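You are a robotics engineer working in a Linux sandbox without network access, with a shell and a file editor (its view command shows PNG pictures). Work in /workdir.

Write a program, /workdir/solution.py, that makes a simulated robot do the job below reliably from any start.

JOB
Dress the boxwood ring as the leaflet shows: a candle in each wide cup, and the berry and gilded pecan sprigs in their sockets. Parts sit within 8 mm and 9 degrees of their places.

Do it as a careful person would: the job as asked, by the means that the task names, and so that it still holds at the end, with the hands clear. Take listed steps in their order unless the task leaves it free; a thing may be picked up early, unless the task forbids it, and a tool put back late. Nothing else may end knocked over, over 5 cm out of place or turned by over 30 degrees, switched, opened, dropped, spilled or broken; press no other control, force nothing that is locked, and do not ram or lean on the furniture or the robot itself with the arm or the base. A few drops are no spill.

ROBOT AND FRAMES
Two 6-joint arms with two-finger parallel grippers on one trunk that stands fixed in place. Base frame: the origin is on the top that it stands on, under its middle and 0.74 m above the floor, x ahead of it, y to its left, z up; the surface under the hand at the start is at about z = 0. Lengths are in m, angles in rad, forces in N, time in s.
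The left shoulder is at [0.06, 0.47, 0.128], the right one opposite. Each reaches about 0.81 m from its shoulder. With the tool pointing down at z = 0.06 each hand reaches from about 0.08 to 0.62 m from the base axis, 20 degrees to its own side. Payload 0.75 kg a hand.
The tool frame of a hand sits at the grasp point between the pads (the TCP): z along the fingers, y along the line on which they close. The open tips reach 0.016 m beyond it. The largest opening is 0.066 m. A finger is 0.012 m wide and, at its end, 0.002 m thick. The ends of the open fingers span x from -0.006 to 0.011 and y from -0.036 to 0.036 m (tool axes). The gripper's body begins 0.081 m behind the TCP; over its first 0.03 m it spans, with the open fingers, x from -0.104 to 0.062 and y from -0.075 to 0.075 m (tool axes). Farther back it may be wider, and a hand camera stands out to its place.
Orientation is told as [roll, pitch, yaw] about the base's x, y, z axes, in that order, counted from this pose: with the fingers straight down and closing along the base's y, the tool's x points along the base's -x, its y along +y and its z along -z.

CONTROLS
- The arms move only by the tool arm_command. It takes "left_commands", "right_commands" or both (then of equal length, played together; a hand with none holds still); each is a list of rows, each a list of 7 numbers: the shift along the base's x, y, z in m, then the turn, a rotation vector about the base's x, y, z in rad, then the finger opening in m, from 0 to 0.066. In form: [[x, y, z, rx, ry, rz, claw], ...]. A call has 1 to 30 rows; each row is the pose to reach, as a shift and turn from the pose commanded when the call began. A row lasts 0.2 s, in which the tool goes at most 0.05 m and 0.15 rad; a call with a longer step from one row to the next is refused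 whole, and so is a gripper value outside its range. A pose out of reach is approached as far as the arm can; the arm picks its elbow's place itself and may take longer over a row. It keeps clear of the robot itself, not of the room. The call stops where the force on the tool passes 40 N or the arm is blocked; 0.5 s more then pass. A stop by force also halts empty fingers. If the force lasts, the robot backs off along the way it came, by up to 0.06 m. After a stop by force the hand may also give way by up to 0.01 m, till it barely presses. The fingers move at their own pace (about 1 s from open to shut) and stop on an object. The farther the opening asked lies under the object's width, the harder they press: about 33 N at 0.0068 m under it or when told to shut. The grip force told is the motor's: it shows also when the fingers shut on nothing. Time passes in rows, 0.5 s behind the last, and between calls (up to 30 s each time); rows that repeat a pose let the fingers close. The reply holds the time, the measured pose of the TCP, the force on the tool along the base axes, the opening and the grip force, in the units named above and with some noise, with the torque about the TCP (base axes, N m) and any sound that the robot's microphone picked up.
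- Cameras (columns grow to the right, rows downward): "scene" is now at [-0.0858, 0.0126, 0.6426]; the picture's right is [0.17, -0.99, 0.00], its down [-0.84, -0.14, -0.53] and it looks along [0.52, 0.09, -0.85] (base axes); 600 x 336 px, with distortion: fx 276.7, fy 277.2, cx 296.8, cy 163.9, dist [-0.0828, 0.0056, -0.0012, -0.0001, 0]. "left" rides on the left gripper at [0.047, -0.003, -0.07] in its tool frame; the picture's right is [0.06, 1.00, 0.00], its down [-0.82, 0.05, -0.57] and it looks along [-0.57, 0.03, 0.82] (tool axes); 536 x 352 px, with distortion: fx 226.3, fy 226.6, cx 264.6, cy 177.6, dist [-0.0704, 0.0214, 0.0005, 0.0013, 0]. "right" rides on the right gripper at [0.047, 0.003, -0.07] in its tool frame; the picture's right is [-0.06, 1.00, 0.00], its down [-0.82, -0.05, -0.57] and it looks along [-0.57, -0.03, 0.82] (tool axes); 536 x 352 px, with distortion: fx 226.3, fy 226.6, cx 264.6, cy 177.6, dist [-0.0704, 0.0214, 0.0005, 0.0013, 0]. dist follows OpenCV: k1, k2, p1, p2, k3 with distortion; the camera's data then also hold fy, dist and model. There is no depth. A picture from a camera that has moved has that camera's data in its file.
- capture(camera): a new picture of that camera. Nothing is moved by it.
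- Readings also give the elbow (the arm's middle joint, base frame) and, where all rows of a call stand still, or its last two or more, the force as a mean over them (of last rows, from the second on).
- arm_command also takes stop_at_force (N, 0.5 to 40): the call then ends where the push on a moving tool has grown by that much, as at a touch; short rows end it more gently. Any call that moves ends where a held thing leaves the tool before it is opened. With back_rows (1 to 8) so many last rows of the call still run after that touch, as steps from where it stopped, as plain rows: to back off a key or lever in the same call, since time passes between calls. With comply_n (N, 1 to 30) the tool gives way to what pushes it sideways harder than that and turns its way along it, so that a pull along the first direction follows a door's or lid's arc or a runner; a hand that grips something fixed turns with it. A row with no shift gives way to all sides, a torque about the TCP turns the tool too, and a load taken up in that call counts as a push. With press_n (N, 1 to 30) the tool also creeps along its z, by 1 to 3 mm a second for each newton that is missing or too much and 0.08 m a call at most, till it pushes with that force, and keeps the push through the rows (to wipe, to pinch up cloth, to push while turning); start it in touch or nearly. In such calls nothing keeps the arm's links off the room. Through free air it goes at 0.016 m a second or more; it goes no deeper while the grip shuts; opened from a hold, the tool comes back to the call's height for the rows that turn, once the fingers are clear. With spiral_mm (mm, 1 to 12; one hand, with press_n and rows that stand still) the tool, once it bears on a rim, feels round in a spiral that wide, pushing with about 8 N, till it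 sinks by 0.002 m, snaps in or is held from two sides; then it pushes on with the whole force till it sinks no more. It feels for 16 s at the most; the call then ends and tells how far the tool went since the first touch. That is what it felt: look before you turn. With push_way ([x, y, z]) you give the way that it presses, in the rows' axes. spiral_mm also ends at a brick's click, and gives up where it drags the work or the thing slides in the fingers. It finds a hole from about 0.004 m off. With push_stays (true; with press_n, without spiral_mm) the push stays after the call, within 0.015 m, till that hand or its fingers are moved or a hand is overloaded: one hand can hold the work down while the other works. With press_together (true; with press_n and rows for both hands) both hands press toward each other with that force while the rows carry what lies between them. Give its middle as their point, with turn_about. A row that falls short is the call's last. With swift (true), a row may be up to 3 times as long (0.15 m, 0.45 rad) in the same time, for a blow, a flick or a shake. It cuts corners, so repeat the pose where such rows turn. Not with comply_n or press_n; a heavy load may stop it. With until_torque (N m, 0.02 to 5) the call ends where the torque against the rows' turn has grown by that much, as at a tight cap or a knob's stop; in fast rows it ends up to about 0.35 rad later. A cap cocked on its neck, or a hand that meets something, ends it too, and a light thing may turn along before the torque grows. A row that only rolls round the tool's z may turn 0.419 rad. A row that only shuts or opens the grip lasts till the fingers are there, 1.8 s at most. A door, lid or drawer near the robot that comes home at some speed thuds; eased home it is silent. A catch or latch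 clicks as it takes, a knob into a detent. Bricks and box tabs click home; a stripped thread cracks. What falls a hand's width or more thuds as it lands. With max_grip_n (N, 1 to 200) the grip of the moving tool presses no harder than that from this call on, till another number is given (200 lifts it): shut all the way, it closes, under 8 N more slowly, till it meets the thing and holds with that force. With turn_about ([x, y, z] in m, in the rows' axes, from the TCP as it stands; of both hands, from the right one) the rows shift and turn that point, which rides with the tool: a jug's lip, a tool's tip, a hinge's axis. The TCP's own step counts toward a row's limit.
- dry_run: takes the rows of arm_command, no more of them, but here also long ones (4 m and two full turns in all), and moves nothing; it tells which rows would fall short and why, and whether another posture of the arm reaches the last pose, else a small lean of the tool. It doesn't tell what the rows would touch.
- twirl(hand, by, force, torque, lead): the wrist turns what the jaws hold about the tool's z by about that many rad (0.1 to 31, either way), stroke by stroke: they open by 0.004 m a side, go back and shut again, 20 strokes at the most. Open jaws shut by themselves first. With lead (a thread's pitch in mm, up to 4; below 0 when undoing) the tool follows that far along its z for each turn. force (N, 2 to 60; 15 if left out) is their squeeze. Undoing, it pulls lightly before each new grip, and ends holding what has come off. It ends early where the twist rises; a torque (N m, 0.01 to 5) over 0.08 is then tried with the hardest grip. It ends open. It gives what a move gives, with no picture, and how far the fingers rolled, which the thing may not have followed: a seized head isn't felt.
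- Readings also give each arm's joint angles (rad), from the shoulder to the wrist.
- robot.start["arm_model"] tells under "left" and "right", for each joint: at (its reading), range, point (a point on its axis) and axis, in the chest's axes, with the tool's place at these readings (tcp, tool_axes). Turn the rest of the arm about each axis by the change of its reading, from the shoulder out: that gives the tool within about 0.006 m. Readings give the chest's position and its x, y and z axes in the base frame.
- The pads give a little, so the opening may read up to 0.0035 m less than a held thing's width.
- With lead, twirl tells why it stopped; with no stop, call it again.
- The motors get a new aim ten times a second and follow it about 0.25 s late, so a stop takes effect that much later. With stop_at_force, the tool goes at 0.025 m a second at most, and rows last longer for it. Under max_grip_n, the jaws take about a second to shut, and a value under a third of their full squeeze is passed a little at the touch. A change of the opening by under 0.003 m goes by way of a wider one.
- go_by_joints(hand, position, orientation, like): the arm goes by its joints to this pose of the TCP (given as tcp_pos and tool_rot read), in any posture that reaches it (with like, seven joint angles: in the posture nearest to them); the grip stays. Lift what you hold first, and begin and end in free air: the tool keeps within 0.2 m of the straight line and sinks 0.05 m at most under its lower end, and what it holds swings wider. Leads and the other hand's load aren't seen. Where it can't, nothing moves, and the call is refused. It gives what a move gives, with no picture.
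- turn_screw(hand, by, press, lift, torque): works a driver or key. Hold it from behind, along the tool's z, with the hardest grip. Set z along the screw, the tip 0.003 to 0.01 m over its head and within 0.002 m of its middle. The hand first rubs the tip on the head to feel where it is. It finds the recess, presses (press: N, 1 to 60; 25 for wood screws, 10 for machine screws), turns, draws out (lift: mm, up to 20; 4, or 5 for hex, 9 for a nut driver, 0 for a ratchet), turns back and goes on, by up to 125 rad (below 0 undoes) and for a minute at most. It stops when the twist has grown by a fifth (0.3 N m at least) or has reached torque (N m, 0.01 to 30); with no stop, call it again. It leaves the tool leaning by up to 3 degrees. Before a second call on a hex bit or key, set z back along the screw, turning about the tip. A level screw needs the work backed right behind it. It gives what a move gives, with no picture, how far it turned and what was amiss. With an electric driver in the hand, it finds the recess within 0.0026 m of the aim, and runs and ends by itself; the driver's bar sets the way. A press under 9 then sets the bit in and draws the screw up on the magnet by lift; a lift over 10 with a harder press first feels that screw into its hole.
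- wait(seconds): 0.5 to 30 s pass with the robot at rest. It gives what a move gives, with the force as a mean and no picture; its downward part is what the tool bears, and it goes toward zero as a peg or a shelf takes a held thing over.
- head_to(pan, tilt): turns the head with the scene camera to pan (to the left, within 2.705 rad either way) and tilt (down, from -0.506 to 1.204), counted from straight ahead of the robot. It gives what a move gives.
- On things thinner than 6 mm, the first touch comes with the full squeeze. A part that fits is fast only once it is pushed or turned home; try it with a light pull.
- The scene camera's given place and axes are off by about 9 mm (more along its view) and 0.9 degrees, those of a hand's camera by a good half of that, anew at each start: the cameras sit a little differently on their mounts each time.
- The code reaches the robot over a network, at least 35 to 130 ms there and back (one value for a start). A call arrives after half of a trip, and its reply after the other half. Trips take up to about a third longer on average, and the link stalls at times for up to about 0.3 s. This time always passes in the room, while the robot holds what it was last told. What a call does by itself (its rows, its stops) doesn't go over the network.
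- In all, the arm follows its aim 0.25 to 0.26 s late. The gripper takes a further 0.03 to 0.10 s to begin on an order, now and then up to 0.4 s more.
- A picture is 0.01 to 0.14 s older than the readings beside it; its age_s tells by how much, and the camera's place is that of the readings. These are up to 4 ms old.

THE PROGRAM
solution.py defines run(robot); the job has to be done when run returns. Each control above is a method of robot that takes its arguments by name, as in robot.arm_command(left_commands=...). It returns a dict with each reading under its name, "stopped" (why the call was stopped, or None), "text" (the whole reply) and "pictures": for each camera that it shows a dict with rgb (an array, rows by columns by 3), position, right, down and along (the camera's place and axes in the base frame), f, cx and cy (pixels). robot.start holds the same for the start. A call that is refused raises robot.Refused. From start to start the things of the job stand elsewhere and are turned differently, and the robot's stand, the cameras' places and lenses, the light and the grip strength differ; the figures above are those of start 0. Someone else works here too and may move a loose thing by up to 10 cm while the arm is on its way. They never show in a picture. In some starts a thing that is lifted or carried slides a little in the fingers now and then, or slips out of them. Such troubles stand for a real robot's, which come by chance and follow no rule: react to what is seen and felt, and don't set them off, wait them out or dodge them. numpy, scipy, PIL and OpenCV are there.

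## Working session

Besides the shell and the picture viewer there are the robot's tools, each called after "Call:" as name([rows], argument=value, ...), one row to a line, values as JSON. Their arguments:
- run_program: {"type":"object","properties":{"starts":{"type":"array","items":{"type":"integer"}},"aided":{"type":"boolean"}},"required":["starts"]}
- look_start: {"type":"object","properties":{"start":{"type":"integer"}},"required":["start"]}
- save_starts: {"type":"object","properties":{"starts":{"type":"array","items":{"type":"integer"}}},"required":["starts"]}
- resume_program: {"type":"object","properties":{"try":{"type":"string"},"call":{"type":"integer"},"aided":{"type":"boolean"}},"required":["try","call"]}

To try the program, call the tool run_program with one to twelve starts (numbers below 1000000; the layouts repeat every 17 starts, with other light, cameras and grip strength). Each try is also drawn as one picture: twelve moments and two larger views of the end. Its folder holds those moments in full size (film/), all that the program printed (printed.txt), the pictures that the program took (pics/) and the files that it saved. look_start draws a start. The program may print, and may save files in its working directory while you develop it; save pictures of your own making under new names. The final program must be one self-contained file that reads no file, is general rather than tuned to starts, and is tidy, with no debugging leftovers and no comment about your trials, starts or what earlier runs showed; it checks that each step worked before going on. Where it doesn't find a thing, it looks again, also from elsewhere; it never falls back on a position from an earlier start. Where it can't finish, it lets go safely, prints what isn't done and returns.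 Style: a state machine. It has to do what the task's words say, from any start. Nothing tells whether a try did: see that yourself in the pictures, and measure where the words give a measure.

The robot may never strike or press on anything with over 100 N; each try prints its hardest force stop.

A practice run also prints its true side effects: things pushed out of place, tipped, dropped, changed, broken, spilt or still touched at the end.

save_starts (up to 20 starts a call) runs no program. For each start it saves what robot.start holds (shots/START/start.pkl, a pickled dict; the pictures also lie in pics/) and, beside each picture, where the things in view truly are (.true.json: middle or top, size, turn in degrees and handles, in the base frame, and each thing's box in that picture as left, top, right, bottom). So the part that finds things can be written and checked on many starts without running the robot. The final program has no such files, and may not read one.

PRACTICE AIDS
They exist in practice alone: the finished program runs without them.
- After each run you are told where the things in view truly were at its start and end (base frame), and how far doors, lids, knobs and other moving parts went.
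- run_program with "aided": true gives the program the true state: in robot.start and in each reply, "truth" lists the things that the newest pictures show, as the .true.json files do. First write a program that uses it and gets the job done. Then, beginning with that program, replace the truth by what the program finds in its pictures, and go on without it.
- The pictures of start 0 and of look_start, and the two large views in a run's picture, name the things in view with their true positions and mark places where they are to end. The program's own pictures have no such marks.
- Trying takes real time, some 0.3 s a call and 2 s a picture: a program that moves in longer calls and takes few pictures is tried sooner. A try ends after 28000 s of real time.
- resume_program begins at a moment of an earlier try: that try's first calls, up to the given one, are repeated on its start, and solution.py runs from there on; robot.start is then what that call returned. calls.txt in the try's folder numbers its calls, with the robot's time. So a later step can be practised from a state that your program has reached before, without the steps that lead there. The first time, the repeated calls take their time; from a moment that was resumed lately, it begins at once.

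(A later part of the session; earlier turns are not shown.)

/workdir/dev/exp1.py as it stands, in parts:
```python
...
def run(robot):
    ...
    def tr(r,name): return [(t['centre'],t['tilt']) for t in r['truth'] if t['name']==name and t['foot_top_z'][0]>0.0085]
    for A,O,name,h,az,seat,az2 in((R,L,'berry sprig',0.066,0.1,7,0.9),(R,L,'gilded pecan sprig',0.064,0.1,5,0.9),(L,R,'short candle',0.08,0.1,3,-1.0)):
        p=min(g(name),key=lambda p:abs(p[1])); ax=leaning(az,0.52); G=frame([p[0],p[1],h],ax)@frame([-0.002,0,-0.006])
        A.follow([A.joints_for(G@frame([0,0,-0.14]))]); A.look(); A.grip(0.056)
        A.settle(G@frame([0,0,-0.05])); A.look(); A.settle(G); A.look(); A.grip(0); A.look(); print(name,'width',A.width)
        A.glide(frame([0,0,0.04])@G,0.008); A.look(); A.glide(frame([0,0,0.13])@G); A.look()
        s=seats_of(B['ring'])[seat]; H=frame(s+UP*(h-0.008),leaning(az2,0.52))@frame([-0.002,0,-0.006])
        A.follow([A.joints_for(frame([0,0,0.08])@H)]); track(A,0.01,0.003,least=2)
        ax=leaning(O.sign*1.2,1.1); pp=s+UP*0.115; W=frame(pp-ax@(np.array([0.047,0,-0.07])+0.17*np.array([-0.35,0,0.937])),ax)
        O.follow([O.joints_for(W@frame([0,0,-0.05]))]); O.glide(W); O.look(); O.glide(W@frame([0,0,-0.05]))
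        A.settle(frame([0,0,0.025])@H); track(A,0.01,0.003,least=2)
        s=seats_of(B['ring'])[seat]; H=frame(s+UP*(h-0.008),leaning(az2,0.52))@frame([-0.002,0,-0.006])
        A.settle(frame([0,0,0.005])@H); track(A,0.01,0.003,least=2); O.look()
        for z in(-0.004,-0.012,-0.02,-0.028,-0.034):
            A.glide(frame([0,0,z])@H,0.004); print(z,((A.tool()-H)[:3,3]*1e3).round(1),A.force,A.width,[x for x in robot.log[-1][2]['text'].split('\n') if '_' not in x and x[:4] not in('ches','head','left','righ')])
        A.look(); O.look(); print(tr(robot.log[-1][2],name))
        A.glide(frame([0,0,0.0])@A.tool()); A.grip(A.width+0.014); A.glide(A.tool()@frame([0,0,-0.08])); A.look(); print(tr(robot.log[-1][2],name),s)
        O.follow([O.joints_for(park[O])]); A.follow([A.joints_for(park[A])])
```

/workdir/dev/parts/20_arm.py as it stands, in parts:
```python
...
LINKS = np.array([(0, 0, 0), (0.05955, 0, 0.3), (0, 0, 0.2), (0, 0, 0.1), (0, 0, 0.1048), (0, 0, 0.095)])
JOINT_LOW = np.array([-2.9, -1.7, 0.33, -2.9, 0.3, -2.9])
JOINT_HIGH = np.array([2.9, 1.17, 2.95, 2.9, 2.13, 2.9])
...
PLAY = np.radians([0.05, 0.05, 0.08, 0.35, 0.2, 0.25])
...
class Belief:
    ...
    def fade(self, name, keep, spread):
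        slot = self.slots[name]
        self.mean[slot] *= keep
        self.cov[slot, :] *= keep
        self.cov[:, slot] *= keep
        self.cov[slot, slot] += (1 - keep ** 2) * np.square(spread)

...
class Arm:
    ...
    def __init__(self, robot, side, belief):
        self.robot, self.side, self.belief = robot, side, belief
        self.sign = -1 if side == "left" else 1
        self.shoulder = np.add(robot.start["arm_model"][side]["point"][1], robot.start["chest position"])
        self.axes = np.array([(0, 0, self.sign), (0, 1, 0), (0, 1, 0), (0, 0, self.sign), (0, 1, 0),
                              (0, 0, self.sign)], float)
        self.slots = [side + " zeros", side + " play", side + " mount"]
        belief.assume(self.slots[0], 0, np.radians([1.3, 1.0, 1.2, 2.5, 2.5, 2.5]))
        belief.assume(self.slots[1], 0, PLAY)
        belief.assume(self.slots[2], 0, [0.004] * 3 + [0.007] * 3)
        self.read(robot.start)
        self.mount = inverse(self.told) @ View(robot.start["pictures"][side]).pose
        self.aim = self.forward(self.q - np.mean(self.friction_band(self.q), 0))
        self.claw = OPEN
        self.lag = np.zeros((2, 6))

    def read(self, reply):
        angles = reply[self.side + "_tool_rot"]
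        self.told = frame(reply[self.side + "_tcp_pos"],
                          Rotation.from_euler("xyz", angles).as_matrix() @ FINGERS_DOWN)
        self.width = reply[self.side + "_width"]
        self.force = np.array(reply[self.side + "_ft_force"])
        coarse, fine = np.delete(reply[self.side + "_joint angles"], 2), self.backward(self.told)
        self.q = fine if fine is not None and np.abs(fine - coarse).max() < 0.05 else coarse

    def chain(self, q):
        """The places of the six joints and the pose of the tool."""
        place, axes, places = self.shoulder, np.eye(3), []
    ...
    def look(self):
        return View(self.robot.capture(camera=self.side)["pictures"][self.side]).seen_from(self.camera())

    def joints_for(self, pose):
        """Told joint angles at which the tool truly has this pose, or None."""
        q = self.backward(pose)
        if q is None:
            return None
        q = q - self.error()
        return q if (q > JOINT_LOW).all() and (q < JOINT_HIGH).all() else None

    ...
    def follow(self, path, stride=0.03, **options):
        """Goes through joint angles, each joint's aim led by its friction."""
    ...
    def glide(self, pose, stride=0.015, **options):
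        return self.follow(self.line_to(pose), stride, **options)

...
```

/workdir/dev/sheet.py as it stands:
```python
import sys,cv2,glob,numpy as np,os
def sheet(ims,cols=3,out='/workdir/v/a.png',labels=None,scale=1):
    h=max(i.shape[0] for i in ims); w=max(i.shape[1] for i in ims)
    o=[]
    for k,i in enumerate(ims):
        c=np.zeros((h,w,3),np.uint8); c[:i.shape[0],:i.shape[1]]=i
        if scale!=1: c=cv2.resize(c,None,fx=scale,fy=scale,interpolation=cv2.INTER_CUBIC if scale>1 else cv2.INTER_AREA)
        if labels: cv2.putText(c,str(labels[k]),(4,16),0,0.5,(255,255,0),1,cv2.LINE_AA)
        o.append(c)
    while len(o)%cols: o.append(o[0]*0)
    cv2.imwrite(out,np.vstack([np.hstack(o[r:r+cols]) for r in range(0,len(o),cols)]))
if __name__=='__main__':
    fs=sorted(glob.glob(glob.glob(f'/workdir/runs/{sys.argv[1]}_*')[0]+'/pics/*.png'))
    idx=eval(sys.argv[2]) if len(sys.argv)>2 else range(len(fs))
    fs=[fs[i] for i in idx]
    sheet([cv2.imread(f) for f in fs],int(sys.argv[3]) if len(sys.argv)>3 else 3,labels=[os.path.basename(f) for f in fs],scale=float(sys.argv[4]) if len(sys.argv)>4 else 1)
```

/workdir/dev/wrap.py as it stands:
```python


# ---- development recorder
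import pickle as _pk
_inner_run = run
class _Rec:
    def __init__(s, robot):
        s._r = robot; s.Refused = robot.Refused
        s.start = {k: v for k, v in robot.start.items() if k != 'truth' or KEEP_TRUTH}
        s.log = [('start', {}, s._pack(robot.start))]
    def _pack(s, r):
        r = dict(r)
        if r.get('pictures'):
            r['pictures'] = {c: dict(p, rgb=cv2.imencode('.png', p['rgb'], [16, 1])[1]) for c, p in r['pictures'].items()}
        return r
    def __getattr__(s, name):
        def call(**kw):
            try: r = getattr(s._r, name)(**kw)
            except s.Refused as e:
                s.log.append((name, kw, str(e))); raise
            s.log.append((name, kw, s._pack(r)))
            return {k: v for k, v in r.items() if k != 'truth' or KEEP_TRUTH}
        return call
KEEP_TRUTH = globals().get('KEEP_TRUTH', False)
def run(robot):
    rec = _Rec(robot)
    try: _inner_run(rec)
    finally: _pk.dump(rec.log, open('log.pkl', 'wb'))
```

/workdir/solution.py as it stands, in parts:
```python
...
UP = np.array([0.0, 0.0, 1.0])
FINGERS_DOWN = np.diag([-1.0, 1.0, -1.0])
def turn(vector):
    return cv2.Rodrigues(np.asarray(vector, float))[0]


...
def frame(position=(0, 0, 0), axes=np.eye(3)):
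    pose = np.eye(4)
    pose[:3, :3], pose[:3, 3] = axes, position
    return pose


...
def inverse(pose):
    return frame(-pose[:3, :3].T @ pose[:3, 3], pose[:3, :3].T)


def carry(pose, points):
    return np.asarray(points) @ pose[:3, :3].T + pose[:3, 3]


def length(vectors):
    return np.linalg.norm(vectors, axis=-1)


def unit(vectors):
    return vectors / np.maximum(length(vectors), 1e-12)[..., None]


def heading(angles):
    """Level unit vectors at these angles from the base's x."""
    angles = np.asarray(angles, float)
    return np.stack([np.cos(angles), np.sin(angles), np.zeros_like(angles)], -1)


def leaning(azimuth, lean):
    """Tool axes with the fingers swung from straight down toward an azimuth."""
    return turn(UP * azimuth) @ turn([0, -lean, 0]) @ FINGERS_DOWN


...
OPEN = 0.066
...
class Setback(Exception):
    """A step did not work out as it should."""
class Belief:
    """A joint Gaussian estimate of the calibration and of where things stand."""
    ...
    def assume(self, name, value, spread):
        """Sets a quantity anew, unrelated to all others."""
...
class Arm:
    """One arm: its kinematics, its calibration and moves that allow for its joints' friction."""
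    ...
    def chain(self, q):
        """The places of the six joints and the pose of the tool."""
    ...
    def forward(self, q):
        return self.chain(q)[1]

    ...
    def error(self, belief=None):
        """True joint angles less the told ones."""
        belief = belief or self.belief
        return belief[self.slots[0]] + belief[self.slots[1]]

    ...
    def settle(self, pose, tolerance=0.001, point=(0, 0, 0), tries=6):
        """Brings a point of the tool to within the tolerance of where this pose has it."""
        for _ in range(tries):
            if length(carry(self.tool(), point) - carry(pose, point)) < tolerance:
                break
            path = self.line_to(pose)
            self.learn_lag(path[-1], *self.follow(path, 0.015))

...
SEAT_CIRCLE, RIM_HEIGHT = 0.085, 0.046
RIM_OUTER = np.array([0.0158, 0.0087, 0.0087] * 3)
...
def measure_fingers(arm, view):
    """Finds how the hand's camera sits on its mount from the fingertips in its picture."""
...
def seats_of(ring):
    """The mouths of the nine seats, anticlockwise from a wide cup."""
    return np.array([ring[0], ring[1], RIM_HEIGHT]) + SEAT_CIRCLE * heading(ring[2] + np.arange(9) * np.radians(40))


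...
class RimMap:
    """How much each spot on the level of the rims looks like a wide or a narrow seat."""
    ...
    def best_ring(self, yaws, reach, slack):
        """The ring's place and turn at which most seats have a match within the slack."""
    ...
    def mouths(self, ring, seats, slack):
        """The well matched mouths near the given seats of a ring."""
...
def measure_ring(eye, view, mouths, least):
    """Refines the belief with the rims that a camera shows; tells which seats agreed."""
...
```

View /workdir/v/a.png

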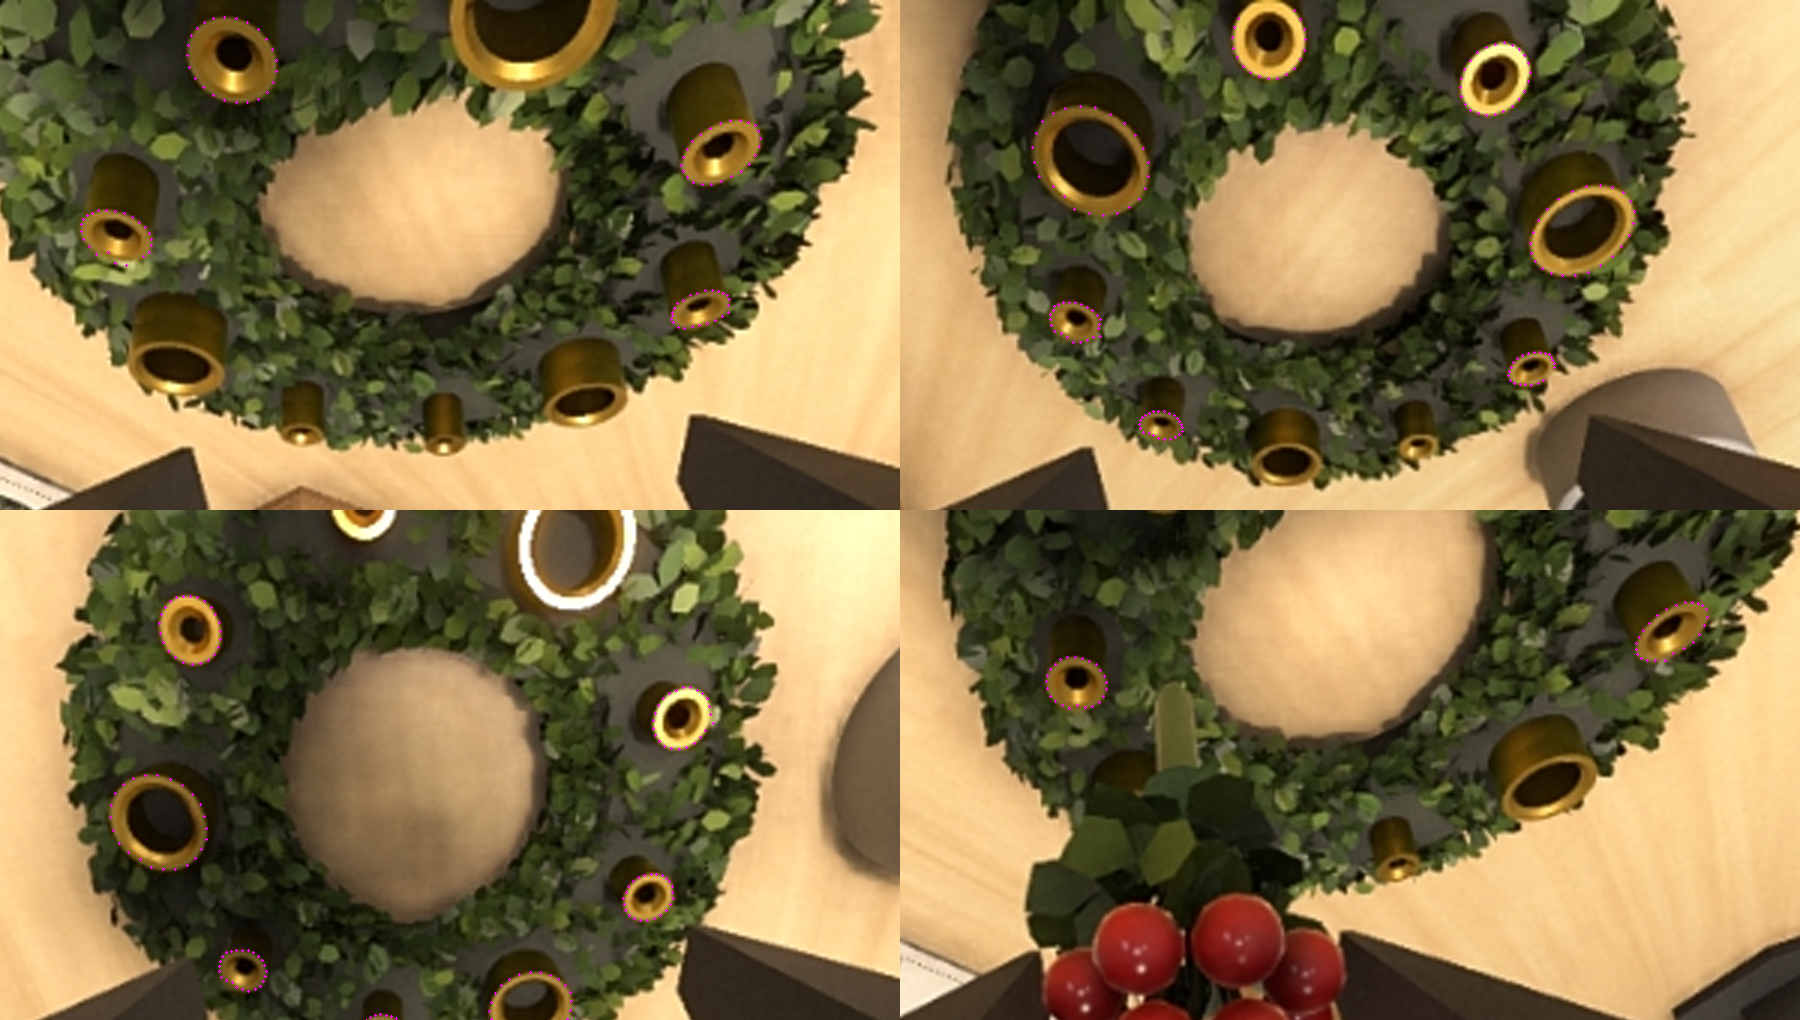

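```bash
cd /workdir/dev; python3 - <<'EOF'
p='parts/20_arm.py'; s=open(p).read()
s=s.replace("""        self.read(robot.start)
        self.mount""","""        self.q = np.zeros(6)
        self.read(robot.start)
        self.mount""")
s=s.replace("""        self.q = fine if fine is not None and np.abs(fine - coarse).max() < 0.05 else coarse
""","""        q = fine if fine is not None and np.abs(fine - coarse).max() < 0.05 else coarse
        self.belief.fade(self.slots[1], 0.97 * np.exp(-np.abs(q - self.q).sum() / 0.6), PLAY)
        self.q = q
""")
open(p,'w').write(s)
s=open('exp1.py').read()
s=s.replace("""        ax=leaning(O.sign*1.2,1.1); pp=s+UP*0.115; W=frame(pp-ax@(np.array([0.047,0,-0.07])+0.17*np.array([-0.35,0,0.937])),ax)
""","""        d=s-O.shoulder; ax=leaning(np.arctan2(d[1],d[0]),0.85); W=frame(s*[1,1,0]+UP*0.145-unit(d*[1,1,0])*0.15,ax)
""").replace("O.follow([O.joints_for(W@frame([0,0,-0.05]))]); O.glide(W); O.look(); O.glide(W@frame([0,0,-0.05]))","O.follow([O.joints_for(frame([0,0,0.08])@W)]); O.glide(W); O.look()")
open('exp1.py','w').write(s)
EOF
cat parts/[123]*.py exp1.py wrap.py > ../solution.py
```

```text
(no output)
```

Call:
run_program(starts=[9], aided=true)

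```text
start 9: the program crashed; ended at 72 s after 50 calls; force stops 0; side effects: ring berries is still touched; picture: runs/009_start9/film.png
truly, at the start (base frame, m): boxwood ring middle [0.21, -0.009, 0.023], turned -96.0 degrees; berry sprig middle [0.288, -0.232, 0.046], turned -86.0 degrees; berry sprig middle [0.293, -0.305, 0.046], turned -86.0 degrees; berry sprig middle [0.298, -0.379, 0.046], turned -86.0 degrees; gilded pecan sprig middle [0.361, -0.226, 0.046], turned -86.0 degrees; gilded pecan sprig middle [0.367, -0.3, 0.046], turned -86.0 degrees; gilded pecan sprig middle [0.372, -0.374, 0.046], turned -86.0 degrees; short candle middle [0.336, 0.327, 0.055], turned -71.0 degrees; short candle middle [0.358, 0.263, 0.055], turned -71.0 degrees; short candle middle [0.38, 0.199, 0.055], turned -71.0 degrees; candle ring leaflet middle [0.575, 0.061, 0.133], turned -90.0 degrees; candle block middle [0.358, 0.263, 0.013], turned -71.0 degrees; sprig block middle [0.33, -0.303, 0.013], turned -86.0 degrees
truly, at the end (base frame, m): boxwood ring middle [0.21, -0.009, 0.023], turned -96.0 degrees; berry sprig middle [0.216, -0.093, 0.163], turned -40.0 degrees; berry sprig middle [0.293, -0.305, 0.046], turned -86.0 degrees; berry sprig middle [0.298, -0.379, 0.046], turned -86.0 degrees; gilded pecan sprig middle [0.361, -0.226, 0.046], turned -86.0 degrees; gilded pecan sprig middle [0.367, -0.3, 0.046], turned -86.0 degrees; gilded pecan sprig middle [0.372, -0.374, 0.046], turned -86.0 degrees; short candle middle [0.336, 0.327, 0.055], turned -71.0 degrees; short candle middle [0.358, 0.263, 0.055], turned -71.0 degrees; short candle middle [0.38, 0.199, 0.055], turned -71.0 degrees; sprig block middle [0.33, -0.303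, 0.013], turned -86.0 degrees; candle block middle [0.358, 0.263, 0.013], turned -71.0 degrees; candle ring leaflet middle [0.575, 0.061, 0.133], turned -90.0 degrees
True
True
left [1, 2, 3, 4, 5, 6] [-0.004  0.016]
left [0, 1, 2, 3, 4, 5, 6, 7, 8] [0. 0.]
left [2, 3, 4, 5, 6] [ 0.001 -0.001]
left [1, 2, 4, 5] [-0.001  0.   ]
left [0, 1, 2, 3, 4, 7, 8] [-0.001  0.   ]
left [0, 1, 2, 4, 5, 6, 7, 8] [ 0.003 -0.001]
[ 1.468  -0.1917  0.2137 -1.9067 -1.9575  1.1922] [ 0.0066 -0.0037 -0.0019 -0.0149 -0.0114 -0.006 ]
right [0, 1, 4, 5, 6, 7, 8] [ 0.004 -0.007]
right [0, 1, 2, 3, 4, 6, 7, 8] [ 0.    -0.001]
right [3, 4, 5, 6, 7, 8] [-0.001 -0.001]
right [8, 4, 5, 7] [-0.001  0.   ]
right [0, 1, 2, 5, 6, 7, 8] [-0.003  0.001]
right [0, 1, 2, 3, 4, 5, 8] [0.    0.001]
[ 0.2183 -0.4967  0.6553  0.2954 -1.0842 -0.6307] [-0.     -0.0052  0.0063 -0.0129 -0.004   0.006 ]
berry sprig width 0.0396
right [8, 4] [0.001 0.001]
Traceback (most recent call last):
  File "solution.py", line 582, in run
    try: _inner_run(rec)
         ~~~~~~~~~~^^^^^
  File "solution.py", line 547, in run
    O.follow([O.joints_for(frame([0,0,0.08])@W)]); O.glide(W); O.look()
                                                   ~~~~~~~^^^
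  File "solution.py", line 359, in glide
    return self.follow(self.line_to(pose), stride, **options)
                       ~~~~~~~~~~~~^^^^^^
  File "solution.py", line 355, in line_to
    raise Setback(f"a pose is beyond the {self.side} arm's reach")
<run_path>.Setback: a pose is beyond the left arm's reach
```

```bash
cd /workdir/dev; sed -i 's/np.arctan2(d\[1\],d\[0\]),0.85)/np.arctan2(d[1],d[0]),0.6)/; s/UP\*0.145-unit/UP*0.13-unit/' exp1.py; sed -i 's/-2.9, 0.3, -2.9\])/-2.9, 0.2, -2.9])/' parts/20_arm.py; cat parts/[123]*.py exp1.py wrap.py > ../solution.py
```

```text
(no output)
```

Call:
run_program(starts=[9], aided=true)

```text
start 9: the program ran to its end; ended at 199 s after 156 calls; force stops 0; side effects: none; picture: runs/010_start9/film.png
truly, at the start (base frame, m): boxwood ring middle [0.21, -0.009, 0.023], turned -96.0 degrees; berry sprig middle [0.288, -0.232, 0.046], turned -86.0 degrees; berry sprig middle [0.293, -0.305, 0.046], turned -86.0 degrees; berry sprig middle [0.298, -0.379, 0.046], turned -86.0 degrees; gilded pecan sprig middle [0.361, -0.226, 0.046], turned -86.0 degrees; gilded pecan sprig middle [0.367, -0.3, 0.046], turned -86.0 degrees; gilded pecan sprig middle [0.372, -0.374, 0.046], turned -86.0 degrees; short candle middle [0.336, 0.327, 0.055], turned -71.0 degrees; short candle middle [0.358, 0.263, 0.055], turned -71.0 degrees; short candle middle [0.38, 0.199, 0.055], turned -71.0 degrees; candle ring leaflet middle [0.575, 0.061, 0.133], turned -90.0 degrees; candle block middle [0.358, 0.263, 0.013], turned -71.0 degrees; sprig block middle [0.33, -0.303, 0.013], turned -86.0 degrees
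truly, at the end (base frame, m): boxwood ring middle [0.21, -0.009, 0.023], turned -96.0 degrees; berry sprig middle [0.218, -0.095, 0.064], turned -38.0 degrees; berry sprig middle [0.292, -0.306, 0.046], turned -86.0 degrees; berry sprig middle [0.298, -0.38, 0.046], turned -85.0 degrees; gilded pecan sprig middle [0.128, -0.031, 0.064], turned -39.0 degrees; gilded pecan sprig middle [0.366, -0.3, 0.046], turned -86.0 degrees; gilded pecan sprig middle [0.372, -0.374, 0.046], turned -85.0 degrees; short candle middle [0.336, 0.328, 0.055], turned -71.0 degrees; short candle middle [0.358, 0.263, 0.055], turned -71.0 degrees; short candle middle [0.177, 0.069, 0.073], turned -133.0 degrees; sprig block middle [0.329, -0.303, 0.013], turned -86.0 degrees; candle block middle [0.358, 0.263, 0.013], turned -71.0 degrees; candle ring leaflet middle [0.575, 0.061, 0.133], turned -90.0 degrees
True
True
left [1, 2, 3, 4, 5, 6] [-0.004  0.016]
left [0, 1, 2, 3, 4, 5, 6, 7, 8] [0. 0.]
left [2, 3, 4, 5, 6] [ 0.001 -0.001]
left [1, 2, 4, 5] [-0.001  0.   ]
left [0, 1, 2, 3, 4, 7, 8] [-0.001  0.001]
left [0, 1, 2, 4, 5, 6, 7, 8] [0.003 0.   ]
[ 1.5001 -0.1856  0.1991 -2.1109 -1.891   1.2183] [ 0.0066 -0.0036 -0.0019 -0.0139 -0.0113 -0.0052]
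right [0, 1, 4, 5, 6, 7, 8] [ 0.004 -0.008]
right [0, 1, 2, 3, 4, 6, 7, 8] [-0.001 -0.001]
right [3, 4, 5, 6, 7, 8] [ 0.    -0.001]
right [8, 4, 5, 7] [-0.001  0.   ]
right [0, 1, 2, 5, 6, 7, 8] [-0.001  0.001]
right [0, 1, 2, 3, 4, 5, 8] [0.    0.003]
[ 0.2286 -0.468   0.6257  0.3414 -1.0723 -0.7148] [ 0.     -0.0051  0.0063 -0.0114 -0.0046  0.0071]
berry sprig width 0.0396
right [8, 4] [0.001 0.001]
right [8, 4, 5, 7] [ 0.    -0.001]
right [5, 7] [ 0.    -0.001]
-0.004 [-0.   0.2 -3.9] [0.2 0.6 1.6] 0.0396 []
-0.012 [  0.1  -0.5 -12.4] [0.2 0.1 3.7] 0.0396 []
-0.02 [  0.3  -0.6 -20.1] [-0.5 -0.8  4.6] 0.0396 []
-0.028 [  1.9   1.7 -20.3] [ 0.2 -3.6 14.9] 0.0396 []
-0.034 [  3.2   3.2 -20.8] [-2.2 -6.9 18. ] 0.0396 []
[([0.218, -0.091, 0.064], 7)]
[([0.216, -0.095, 0.064], 3)] [ 0.2155 -0.0939  0.046 ]
gilded pecan sprig width 0.0396
right [] [ 0.    -0.001]
right [4, 5] [ 0.    -0.001]
right [5, 6] [-0.001 -0.001]
-0.004 [ 0.3 -0.4 -3.7] [-1.2 -0.9  5.3] 0.0396 []
-0.012 [ -0.1  -0.2 -12.7] [-0.4  0.4  2.7] 0.0396 []
-0.02 [  0.4   0.2 -19.3] [-0.9 -2.3  7.8] 0.0396 []
-0.028 [  2.8   2.4 -19.5] [ 0.1 -3.9 13.5] 0.0396 []
-0.034 [  3.6   3.2 -19.6] [ 0.9 -6.6 19.9] 0.0396 []
[([0.13, -0.026, 0.064], 8)]
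[([0.128, -0.031, 0.064], 3)] [ 0.1282 -0.0285  0.046 ]
short candle width 0.0192
left [1, 2] [0.004 0.   ]
left [1, 2, 3, 4] [0.001 0.   ]
left [1, 2, 4] [0.001 0.   ]
-0.004 [ 0.1  0.3 -2.7] [-1.4 -0.1  5. ] 0.0192 []
-0.012 [  0.2   0.4 -12.4] [-0.2 -1.3  3.1] 0.0192 []
-0.02 [  0.4  -0.5 -20. ] [-0.2  0.1  2.7] 0.0192 []
-0.028 [  1.2  -1.1 -21.5] [-0.6  3.1 12.4] 0.0192 []
-0.034 [  1.9  -2.1 -21.5] [-3.1  8.7 19.1] 0.0192 []
[([0.179, 0.065, 0.074], 7)]
[([0.177, 0.069, 0.073], 0)] [0.1774 0.0691 0.046 ]
```

```bash
cd /workdir; python3 dev/sheet.py 010 "[24,25,26,27,28,29,34,35,40,47,49,54]"
```

```text
(no output)
```

View /workdir/v/a.png

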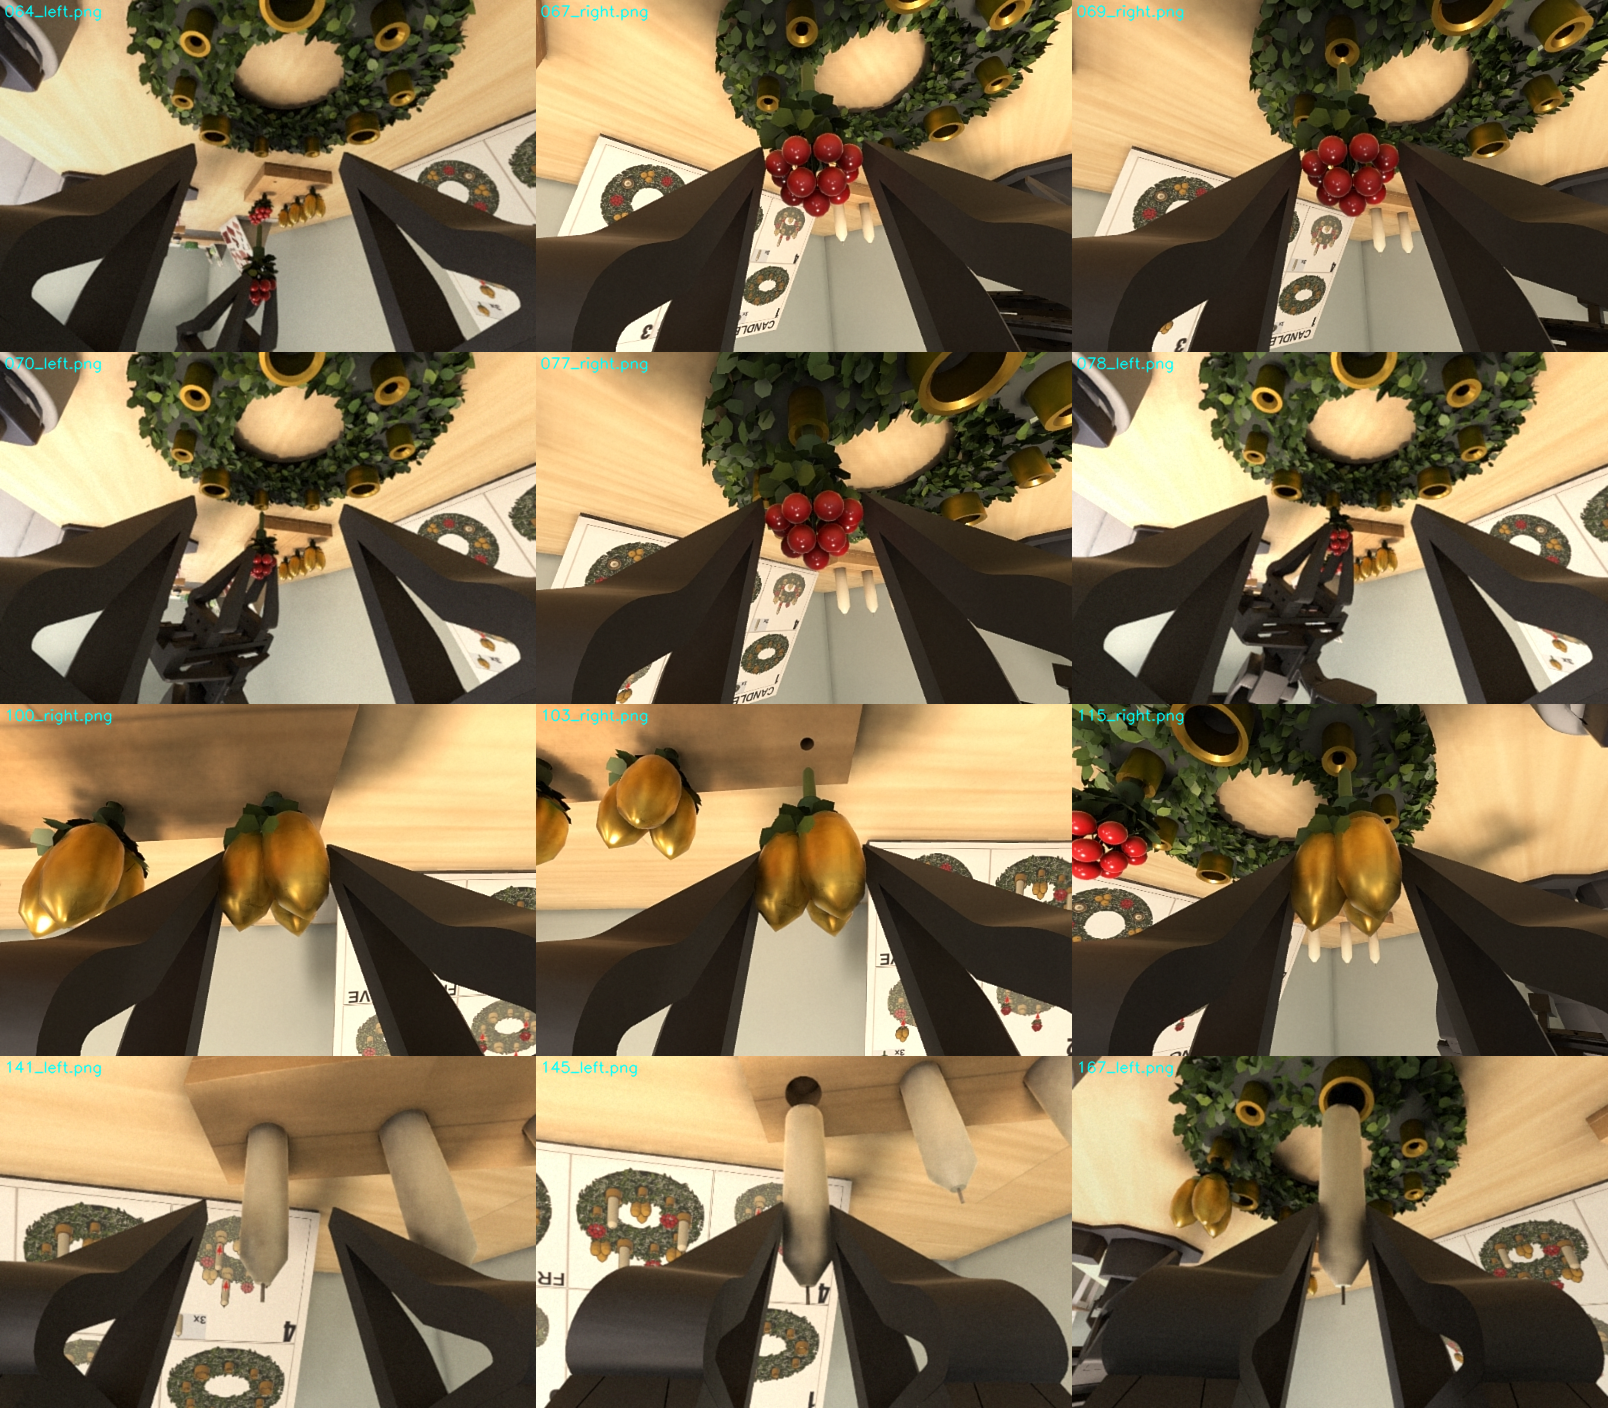

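```bash
cd /workdir/dev; cat > parts/50_plan.py <<'EOF'
# ---------------------------------------------------------------- keeping clear

SIDE_LIMIT = 0.585
BODY_POINTS = np.array(list(itertools.product((-0.03, 0.02, 0.062), np.linspace(-0.075, 0.075, 7), (-0.081,)))
                       + list(itertools.product((-0.03, 0.05), (-0.075, 0, 0.075), (-0.125,)))
                       + list(itertools.product((-0.07, -0.106), (-0.03, 0.03), (-0.081, -0.14)))
                       + [(0.047, 0, -0.064), (0.06, 0, -0.072), (0.07, 0, -0.095)])
FINGER_POINTS = np.array([(0.001 + side * wide, thick, z) for side in (-1, 0, 1) for wide, thick, z in
                          [(0.006, 0.002, 0.016), (0.009, 0.009, 0.0), (0.013, 0.015, -0.015),
                           (0.019, 0.025, -0.035), (0.025, 0.038, -0.06)]])


def hand_points(width):
    fingers = FINGER_POINTS + [0, width / 2, 0]
    return np.vstack([fingers, fingers * [1, -1, 1], BODY_POINTS])


def to_segments(points, starts, ends):
    """Distances, points by segments."""
    span = ends - starts
    offset = points[:, None] - starts
    share = np.clip((offset * span).sum(2) / (span * span).sum(1), 0, 1)
    return length(offset - share[..., None] * span)


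def to_drum(points, centre, radius, height):
    side, top = length(points[:, :2] - centre[:2]) - radius, points[:, 2] - height
    return np.hypot(np.maximum(side, 0), np.maximum(top, 0)) + np.minimum(np.maximum(side, top), 0)


class Room:
    """What stands on the table, and ways for an arm that keep clear of it."""

    def __init__(self, belief, arms):
        self.belief, self.arms = belief, arms
        self.parts = []
        self.leaflet = None

    def to_fixtures(self, points):
        gaps = [SIDE_LIMIT - points[:, 1], np.maximum(SIDE_LIMIT + points[:, 1], points[:, 2] - 0.3),
                to_drum(points, np.zeros(2), 0.055, 0.06),
                to_segments(points, np.zeros((1, 3)), np.array([[-0.1, 0, 0.64]]))[:, 0] - 0.03]
        if self.leaflet is not None:
            front, right, left = self.leaflet
            gaps.append(np.max([0.92 * (front + 0.35 * points[:, 2] - points[:, 0]), right - points[:, 1],
                                points[:, 1] - left, points[:, 2] - 0.27], 0))
        return np.min(gaps, 0)

    def to_things(self, points, ignore=None):
        gaps = [points[:, 2] + 0.004]
        if "ring" in self.belief.slots:
            ring = self.belief["ring"]
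            band = np.abs(length(points[:, :2] - ring[:2]) - SEAT_CIRCLE) - 0.033
            gaps.append(np.maximum(band, points[:, 2] - RING_TOP + 0.004))
            gaps += [to_drum(points, seat, radius, RIM_HEIGHT) for seat, radius in zip(seats_of(ring), RIM_OUTER)]
        for part in self.parts:
            if part is not ignore and part.place != HELD:
                gaps.append(part.distance(points))
            if part.place == STOCK:
                gaps.append(to_drum(points, part.foot, 0.045, BLOCK_TOP))
        return np.min(gaps, 0)

    def clearance(self, arm, q, width, ignore=None, load=None):
        """The least gap between the arm, its hand or its load and anything else."""
        places, tool = arm.chain(q + arm.error())
        hand = carry(tool, hand_points(width))
        links = np.vstack([np.linspace(places[2], places[4], 5), places[4] + 0.06 * tool[:3, 2]])
        gaps = [self.to_fixtures(hand).min() - 0.008, self.to_things(hand, ignore).min(),
                self.to_fixtures(links).min() - 0.035,
                to_drum(hand, arm.shoulder, 0.075, 0.165).min(), to_drum(hand, arm.shoulder, 0.115, 0.03).min(),
                to_segments(hand, places[1:2], places[2:3]).min() - 0.05,
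                to_segments(hand, places[2:3], places[3:4]).min() - 0.035]
        other = next(a for a in self.arms if a is not arm)
        joints, grip = other.chain(other.q)
        gaps.append((to_segments(np.vstack([hand, links]), joints[[2, 4]], np.array([joints[4], grip[:3, 3]]))
                     - [0.08, 0.13]).min())
        if load is not None:
            points = carry(tool, load)
            gaps += [self.to_things(points).min() - 0.012, self.to_fixtures(points).min() - 0.02,
                     to_drum(points, arm.shoulder, 0.085, 0.165).min()]
        return min(gaps)

    def gap_at(self, arm, poses, width, ignore=None):
        """The least clearance over these poses of the tool; below zero where one is out of reach."""
        joints = [arm.joints_for(pose) for pose in poses]
        if any(q is None for q in joints) or np.abs(np.diff(joints, axis=0)).max(initial=0) > 1.2:
            return -1.0
        return min(self.clearance(arm, q, width, ignore) for q in joints)

    def route(self, arm, goal, load=None):
        """Joint angles that lead to the goal through free air."""
        def gap(q):
            return self.clearance(arm, q, arm.width, load=load)

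        ends = [(arm.forward(q)[:3, 3], gap(q)) for q in (arm.q, goal)]

        def free(a, b):
            for q in np.linspace(a, b, int(np.abs((b - a) * [3, 3, 2, 1, 1, 0.7]).max() / 0.1) + 3)[1:]:
                spot = arm.forward(q)[:3, 3]
                if gap(q) < min(0.02, *(room - 0.003 + 0.15 * length(spot - end) for end, room in ends)):
                    return False
            return True

        if free(arm.q, goal):
            return [goal]

        def raised(q):
            poses = [frame(UP * rise) @ arm.forward(q + arm.error()) @ frame(-UP * back)
                     for rise, back in ((0.05, 0), (0, 0.06), (0.1, 0), (0, 0.12))]
            return [q for q in map(arm.joints_for, poses) if q is not None]

        swings = np.array([arm.q[0], (arm.q[0] + goal[0]) / 2, goal[0], 0.2, 0.7]) * arm.sign
        hubs = [arm.joints_for(frame(arm.shoulder + out * heading(swing) + UP * 0.13, leaning(swing, 0.2)))
                for swing in swings for out in (0.33, 0.42)]
        firsts = [[]] + [[q] for q in raised(arm.q) if free(arm.q, q)]
        lasts = [[]] + [[q] for q in raised(goal) if free(q, goal)]
        ways = [[arm.q] + a + b + c + [goal] for a in firsts for c in lasts
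                for b in [[]] + [[q] for q in hubs if q is not None]]
        for way in sorted(ways, key=lambda way: length(np.diff(way, axis=0)).sum())[:120]:
            if all(free(a, b) for a, b in zip(way, way[1:])):
                return way[1:]
        raise Setback(f"no free way for the {arm.side} arm")


EOF
cat > parts/40_parts.py <<'EOF'
# ---------------------------------------------------------------- the parts

BERRY, PECAN, CANDLE = "berry sprig", "gilded pecan sprig", "candle"
STOCK, HELD, SEATED, LOOSE = "in its block", "in the hand", "in the ring", "loose"
BLOCK_TOP, BLOCK_FLOOR, RING_TOP = 0.026, 0.008, 0.026
GRIP_HEIGHT = {BERRY: 0.058, PECAN: 0.058, CANDLE: 0.07}
GIRTH = {BERRY: 0.042, PECAN: 0.042, CANDLE: 0.021}


class Part:
    """A sprig or a candle: its lower end and the direction from there to its top."""

    def __init__(self, kind, foot, place, axis=UP):
        self.kind, self.foot, self.axis, self.place = kind, np.array(foot, float), np.array(axis, float), place

    def at(self, height):
        return self.foot + self.axis * height

    def distance(self, points):
        low, high = (0.005, 0.088) if self.kind == CANDLE else (0.045, 0.062)
        return to_segments(points, self.at(low)[None], self.at(high)[None])[:, 0] - GIRTH[self.kind] / 2


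EOF
cat > exp2.py <<'EOF'
KEEP_TRUTH=True
np.set_printoptions(precision=4,suppress=True,linewidth=150)
NAME={'berry sprig':BERRY,'gilded pecan sprig':PECAN,'short candle':CANDLE}
PAD=np.array([0.002,0,0.005])
def track(arm,reach,slack,seats=range(9),least=4):
    v=arm.look(); ring=arm.belief['ring']; m=RimMap(v,ring,reach); r=m.best_ring(ring[2]+np.radians([-4,0,4]),reach,slack)
    return measure_ring(arm,v,m.mouths(r,seats,slack+0.002),least)
def run(robot):
    T=robot.start['truth']
    t=[t for t in T if t['name']=='boxwood ring'][0]
    B=Belief(); B.assume('ring',[*t['centre'][:2],np.radians(t['yaw']+90)],[0.0004,0.0004,0.006])
    L=Arm(robot,'left',B); R=Arm(robot,'right',B); c=np.array([*t['centre'][:2],0.04]); room=Room(B,[L,R])
    for t in T:
        if t['name']=='candle ring leaflet': room.leaflet=(t['centre'][0]-0.12,t['centre'][1]-0.22,t['centre'][1]+0.22)
    def refresh():
        T=robot.capture(camera='scene')['truth']
        room.parts=[Part(NAME[t['name']],[*t['centre'][:2],t['foot_top_z'][0]],STOCK if t['tilt']<10 and abs(t['foot_top_z'][0]-0.008)<0.002 else SEATED) for t in T if t['name'] in NAME and t['foot_top_z'][0]<0.03]
        for t in T:
            if t['name']=='boxwood ring' and length(B['ring'][:2]-t['centre'][:2])>0.004: print('ring moved',t); B.assume('ring',[*t['centre'][:2],np.radians(t['yaw']+90)],[0.0004,0.0004,0.006])
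    park={L:frame([0.37,0.44,0.25],leaning(0,0.2)),R:frame([0.37,-0.44,0.25],leaning(0,0.2))}
    def go(A,p,load=None):
        q=A.joints_for(p)
        if q is None: raise Setback('unreachable')
        A.follow(room.route(A,q,load),0.04)
    robot.head_to(pan=0,tilt=1.05)
    for A in(R,L):
        p=park[A]; go(A,p); A.read(robot.go_by_joints(hand=A.side,position=p[:3,3].tolist(),orientation=Rotation.from_matrix(p[:3,:3]@FINGERS_DOWN).as_euler('xyz').tolist())); A.aim=p
        print(measure_fingers(A,A.look()),end=' ')
    refresh()
    def calib(A):
        for az,ln,d in((1.1,0.3,0.3),(0,0.1,0.25),(1.0,0.55,0.24),(2.2,0.3,0.25)):
            ax=leaning(az*A.sign,ln); p=frame(c-ax@(np.array([0.047,0,-0.07])+d*np.array([-0.26,0,0.966])),ax)
            if room.gap_at(A,[p],OPEN)<0.02: print('no',end=' '); continue
            go(A,p); print(len(track(A,0.05,0.006)),end=' ')
    def best(A,pt,lean,w,ign,ups):
        out=[]; d=pt-A.shoulder; rad=np.arctan2(d[1],d[0])
        for da in np.radians(np.arange(-160,161,10)):
            G=frame(pt,leaning(rad+da,lean))@frame(-PAD)
            g=room.gap_at(A,[G@frame([0,0,-0.1]),G]+[frame(UP*u)@G for u in ups],w,ign)
            eye=carry(G,[0.047,0,-0.07])+UP*0.025; see=min([p.distance(np.linspace(eye,pt-UP*0.04,8)).min() for p in room.parts if p is not ign]+[0.015])
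            if g>0: out.append((min(g,0.015)+0.5*see-0.002*da*da,g,rad+da))
        return max(out) if out else None
    for kind,A,seats in((BERRY,R,(1,4,7)),(PECAN,R,(2,5,8)),(CANDLE,L,(6,0,3))):
        if kind!=PECAN: calib(A)
        for seat in seats:
          try:
            go(A,park[A]); refresh(); h=GRIP_HEIGHT[kind]; w=GIRTH[kind]
            P=[p for p in room.parts if p.kind==kind and p.place==STOCK]
            if not P: print('none left'); continue
            part=min(P,key=lambda p:abs(p.foot[1]))
            for lean in(0.52,0.62,0.72,0.42):
                a=best(A,part.at(h),lean,w+0.016,part,[0.05]); b=best(A,seats_of(B['ring'])[seat]+UP*(h-0.02),lean,w+0.006,None,[0.05])
                if a and b: break
            else: print('no plan',kind,seat,a,b); continue
            G=frame(part.at(h),leaning(a[2],lean))@frame(-PAD); A.claw=w+0.016
            go(A,G@frame([0,0,-0.1])); A.look(); A.glide(G@frame([0,0,-0.05])); A.look()
            T=robot.log[-1][2]['truth']; d=min([length(np.array(t['centre'][:2])-part.foot[:2]) for t in T if NAME.get(t['name'])==kind]+[1])
            if d>0.004: print('part moved',d); A.glide(G@frame([0,0,-0.1])); continue
            A.settle(G); A.grip(0); A.look(); room.parts.remove(part); hold=inverse(A.tool())@frame(part.foot)
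            A.glide(frame([0,0,0.05])@G,0.01); A.look()
            aim=lambda z:frame(seats_of(B['ring'])[seat]+UP*z,turn(UP*(b[2]-a[2])))@inverse(hold)
            go(A,aim(0.03),load=carry(hold,[[0,0,0],[0,0,0.03]])); n=[len(track(A,0.01,0.003,least=1))]
            if A.width<w-0.008: print('LOST',kind,seat,len(robot.log)); refresh(); A.grip(OPEN); A.glide(A.tool()@frame([0,0,-0.08])); continue
            A.settle(aim(0.01),point=hold[:3,3]); n+=[len(track(A,0.01,0.003,least=1))]; A.settle(aim(0.003),point=hold[:3,3])
            for z in(-0.006,-0.014,-0.022): A.glide(aim(z),0.004)
            print(kind[0],seat,lean,round(a[1],3),round(b[1],3),n,((A.tool()-aim(0))[:3,3]*1e3).round(1),A.force)
            A.look(); A.grip(w+0.006); A.glide(A.tool()@frame([0,0,-0.08])); A.look(); room.parts.append(Part(kind,seats_of(B['ring'])[seat]-UP*0.02,SEATED))
          except Setback as e: print('SETBACK',e,len(robot.log),robot.log[-1][2]['text'][-200:] if 'stopped' in str(e) else '')
        go(A,park[A])
    refresh()
EOF
cat parts/*.py exp2.py wrap.py > ../solution.py
```

```text
(no output)
```

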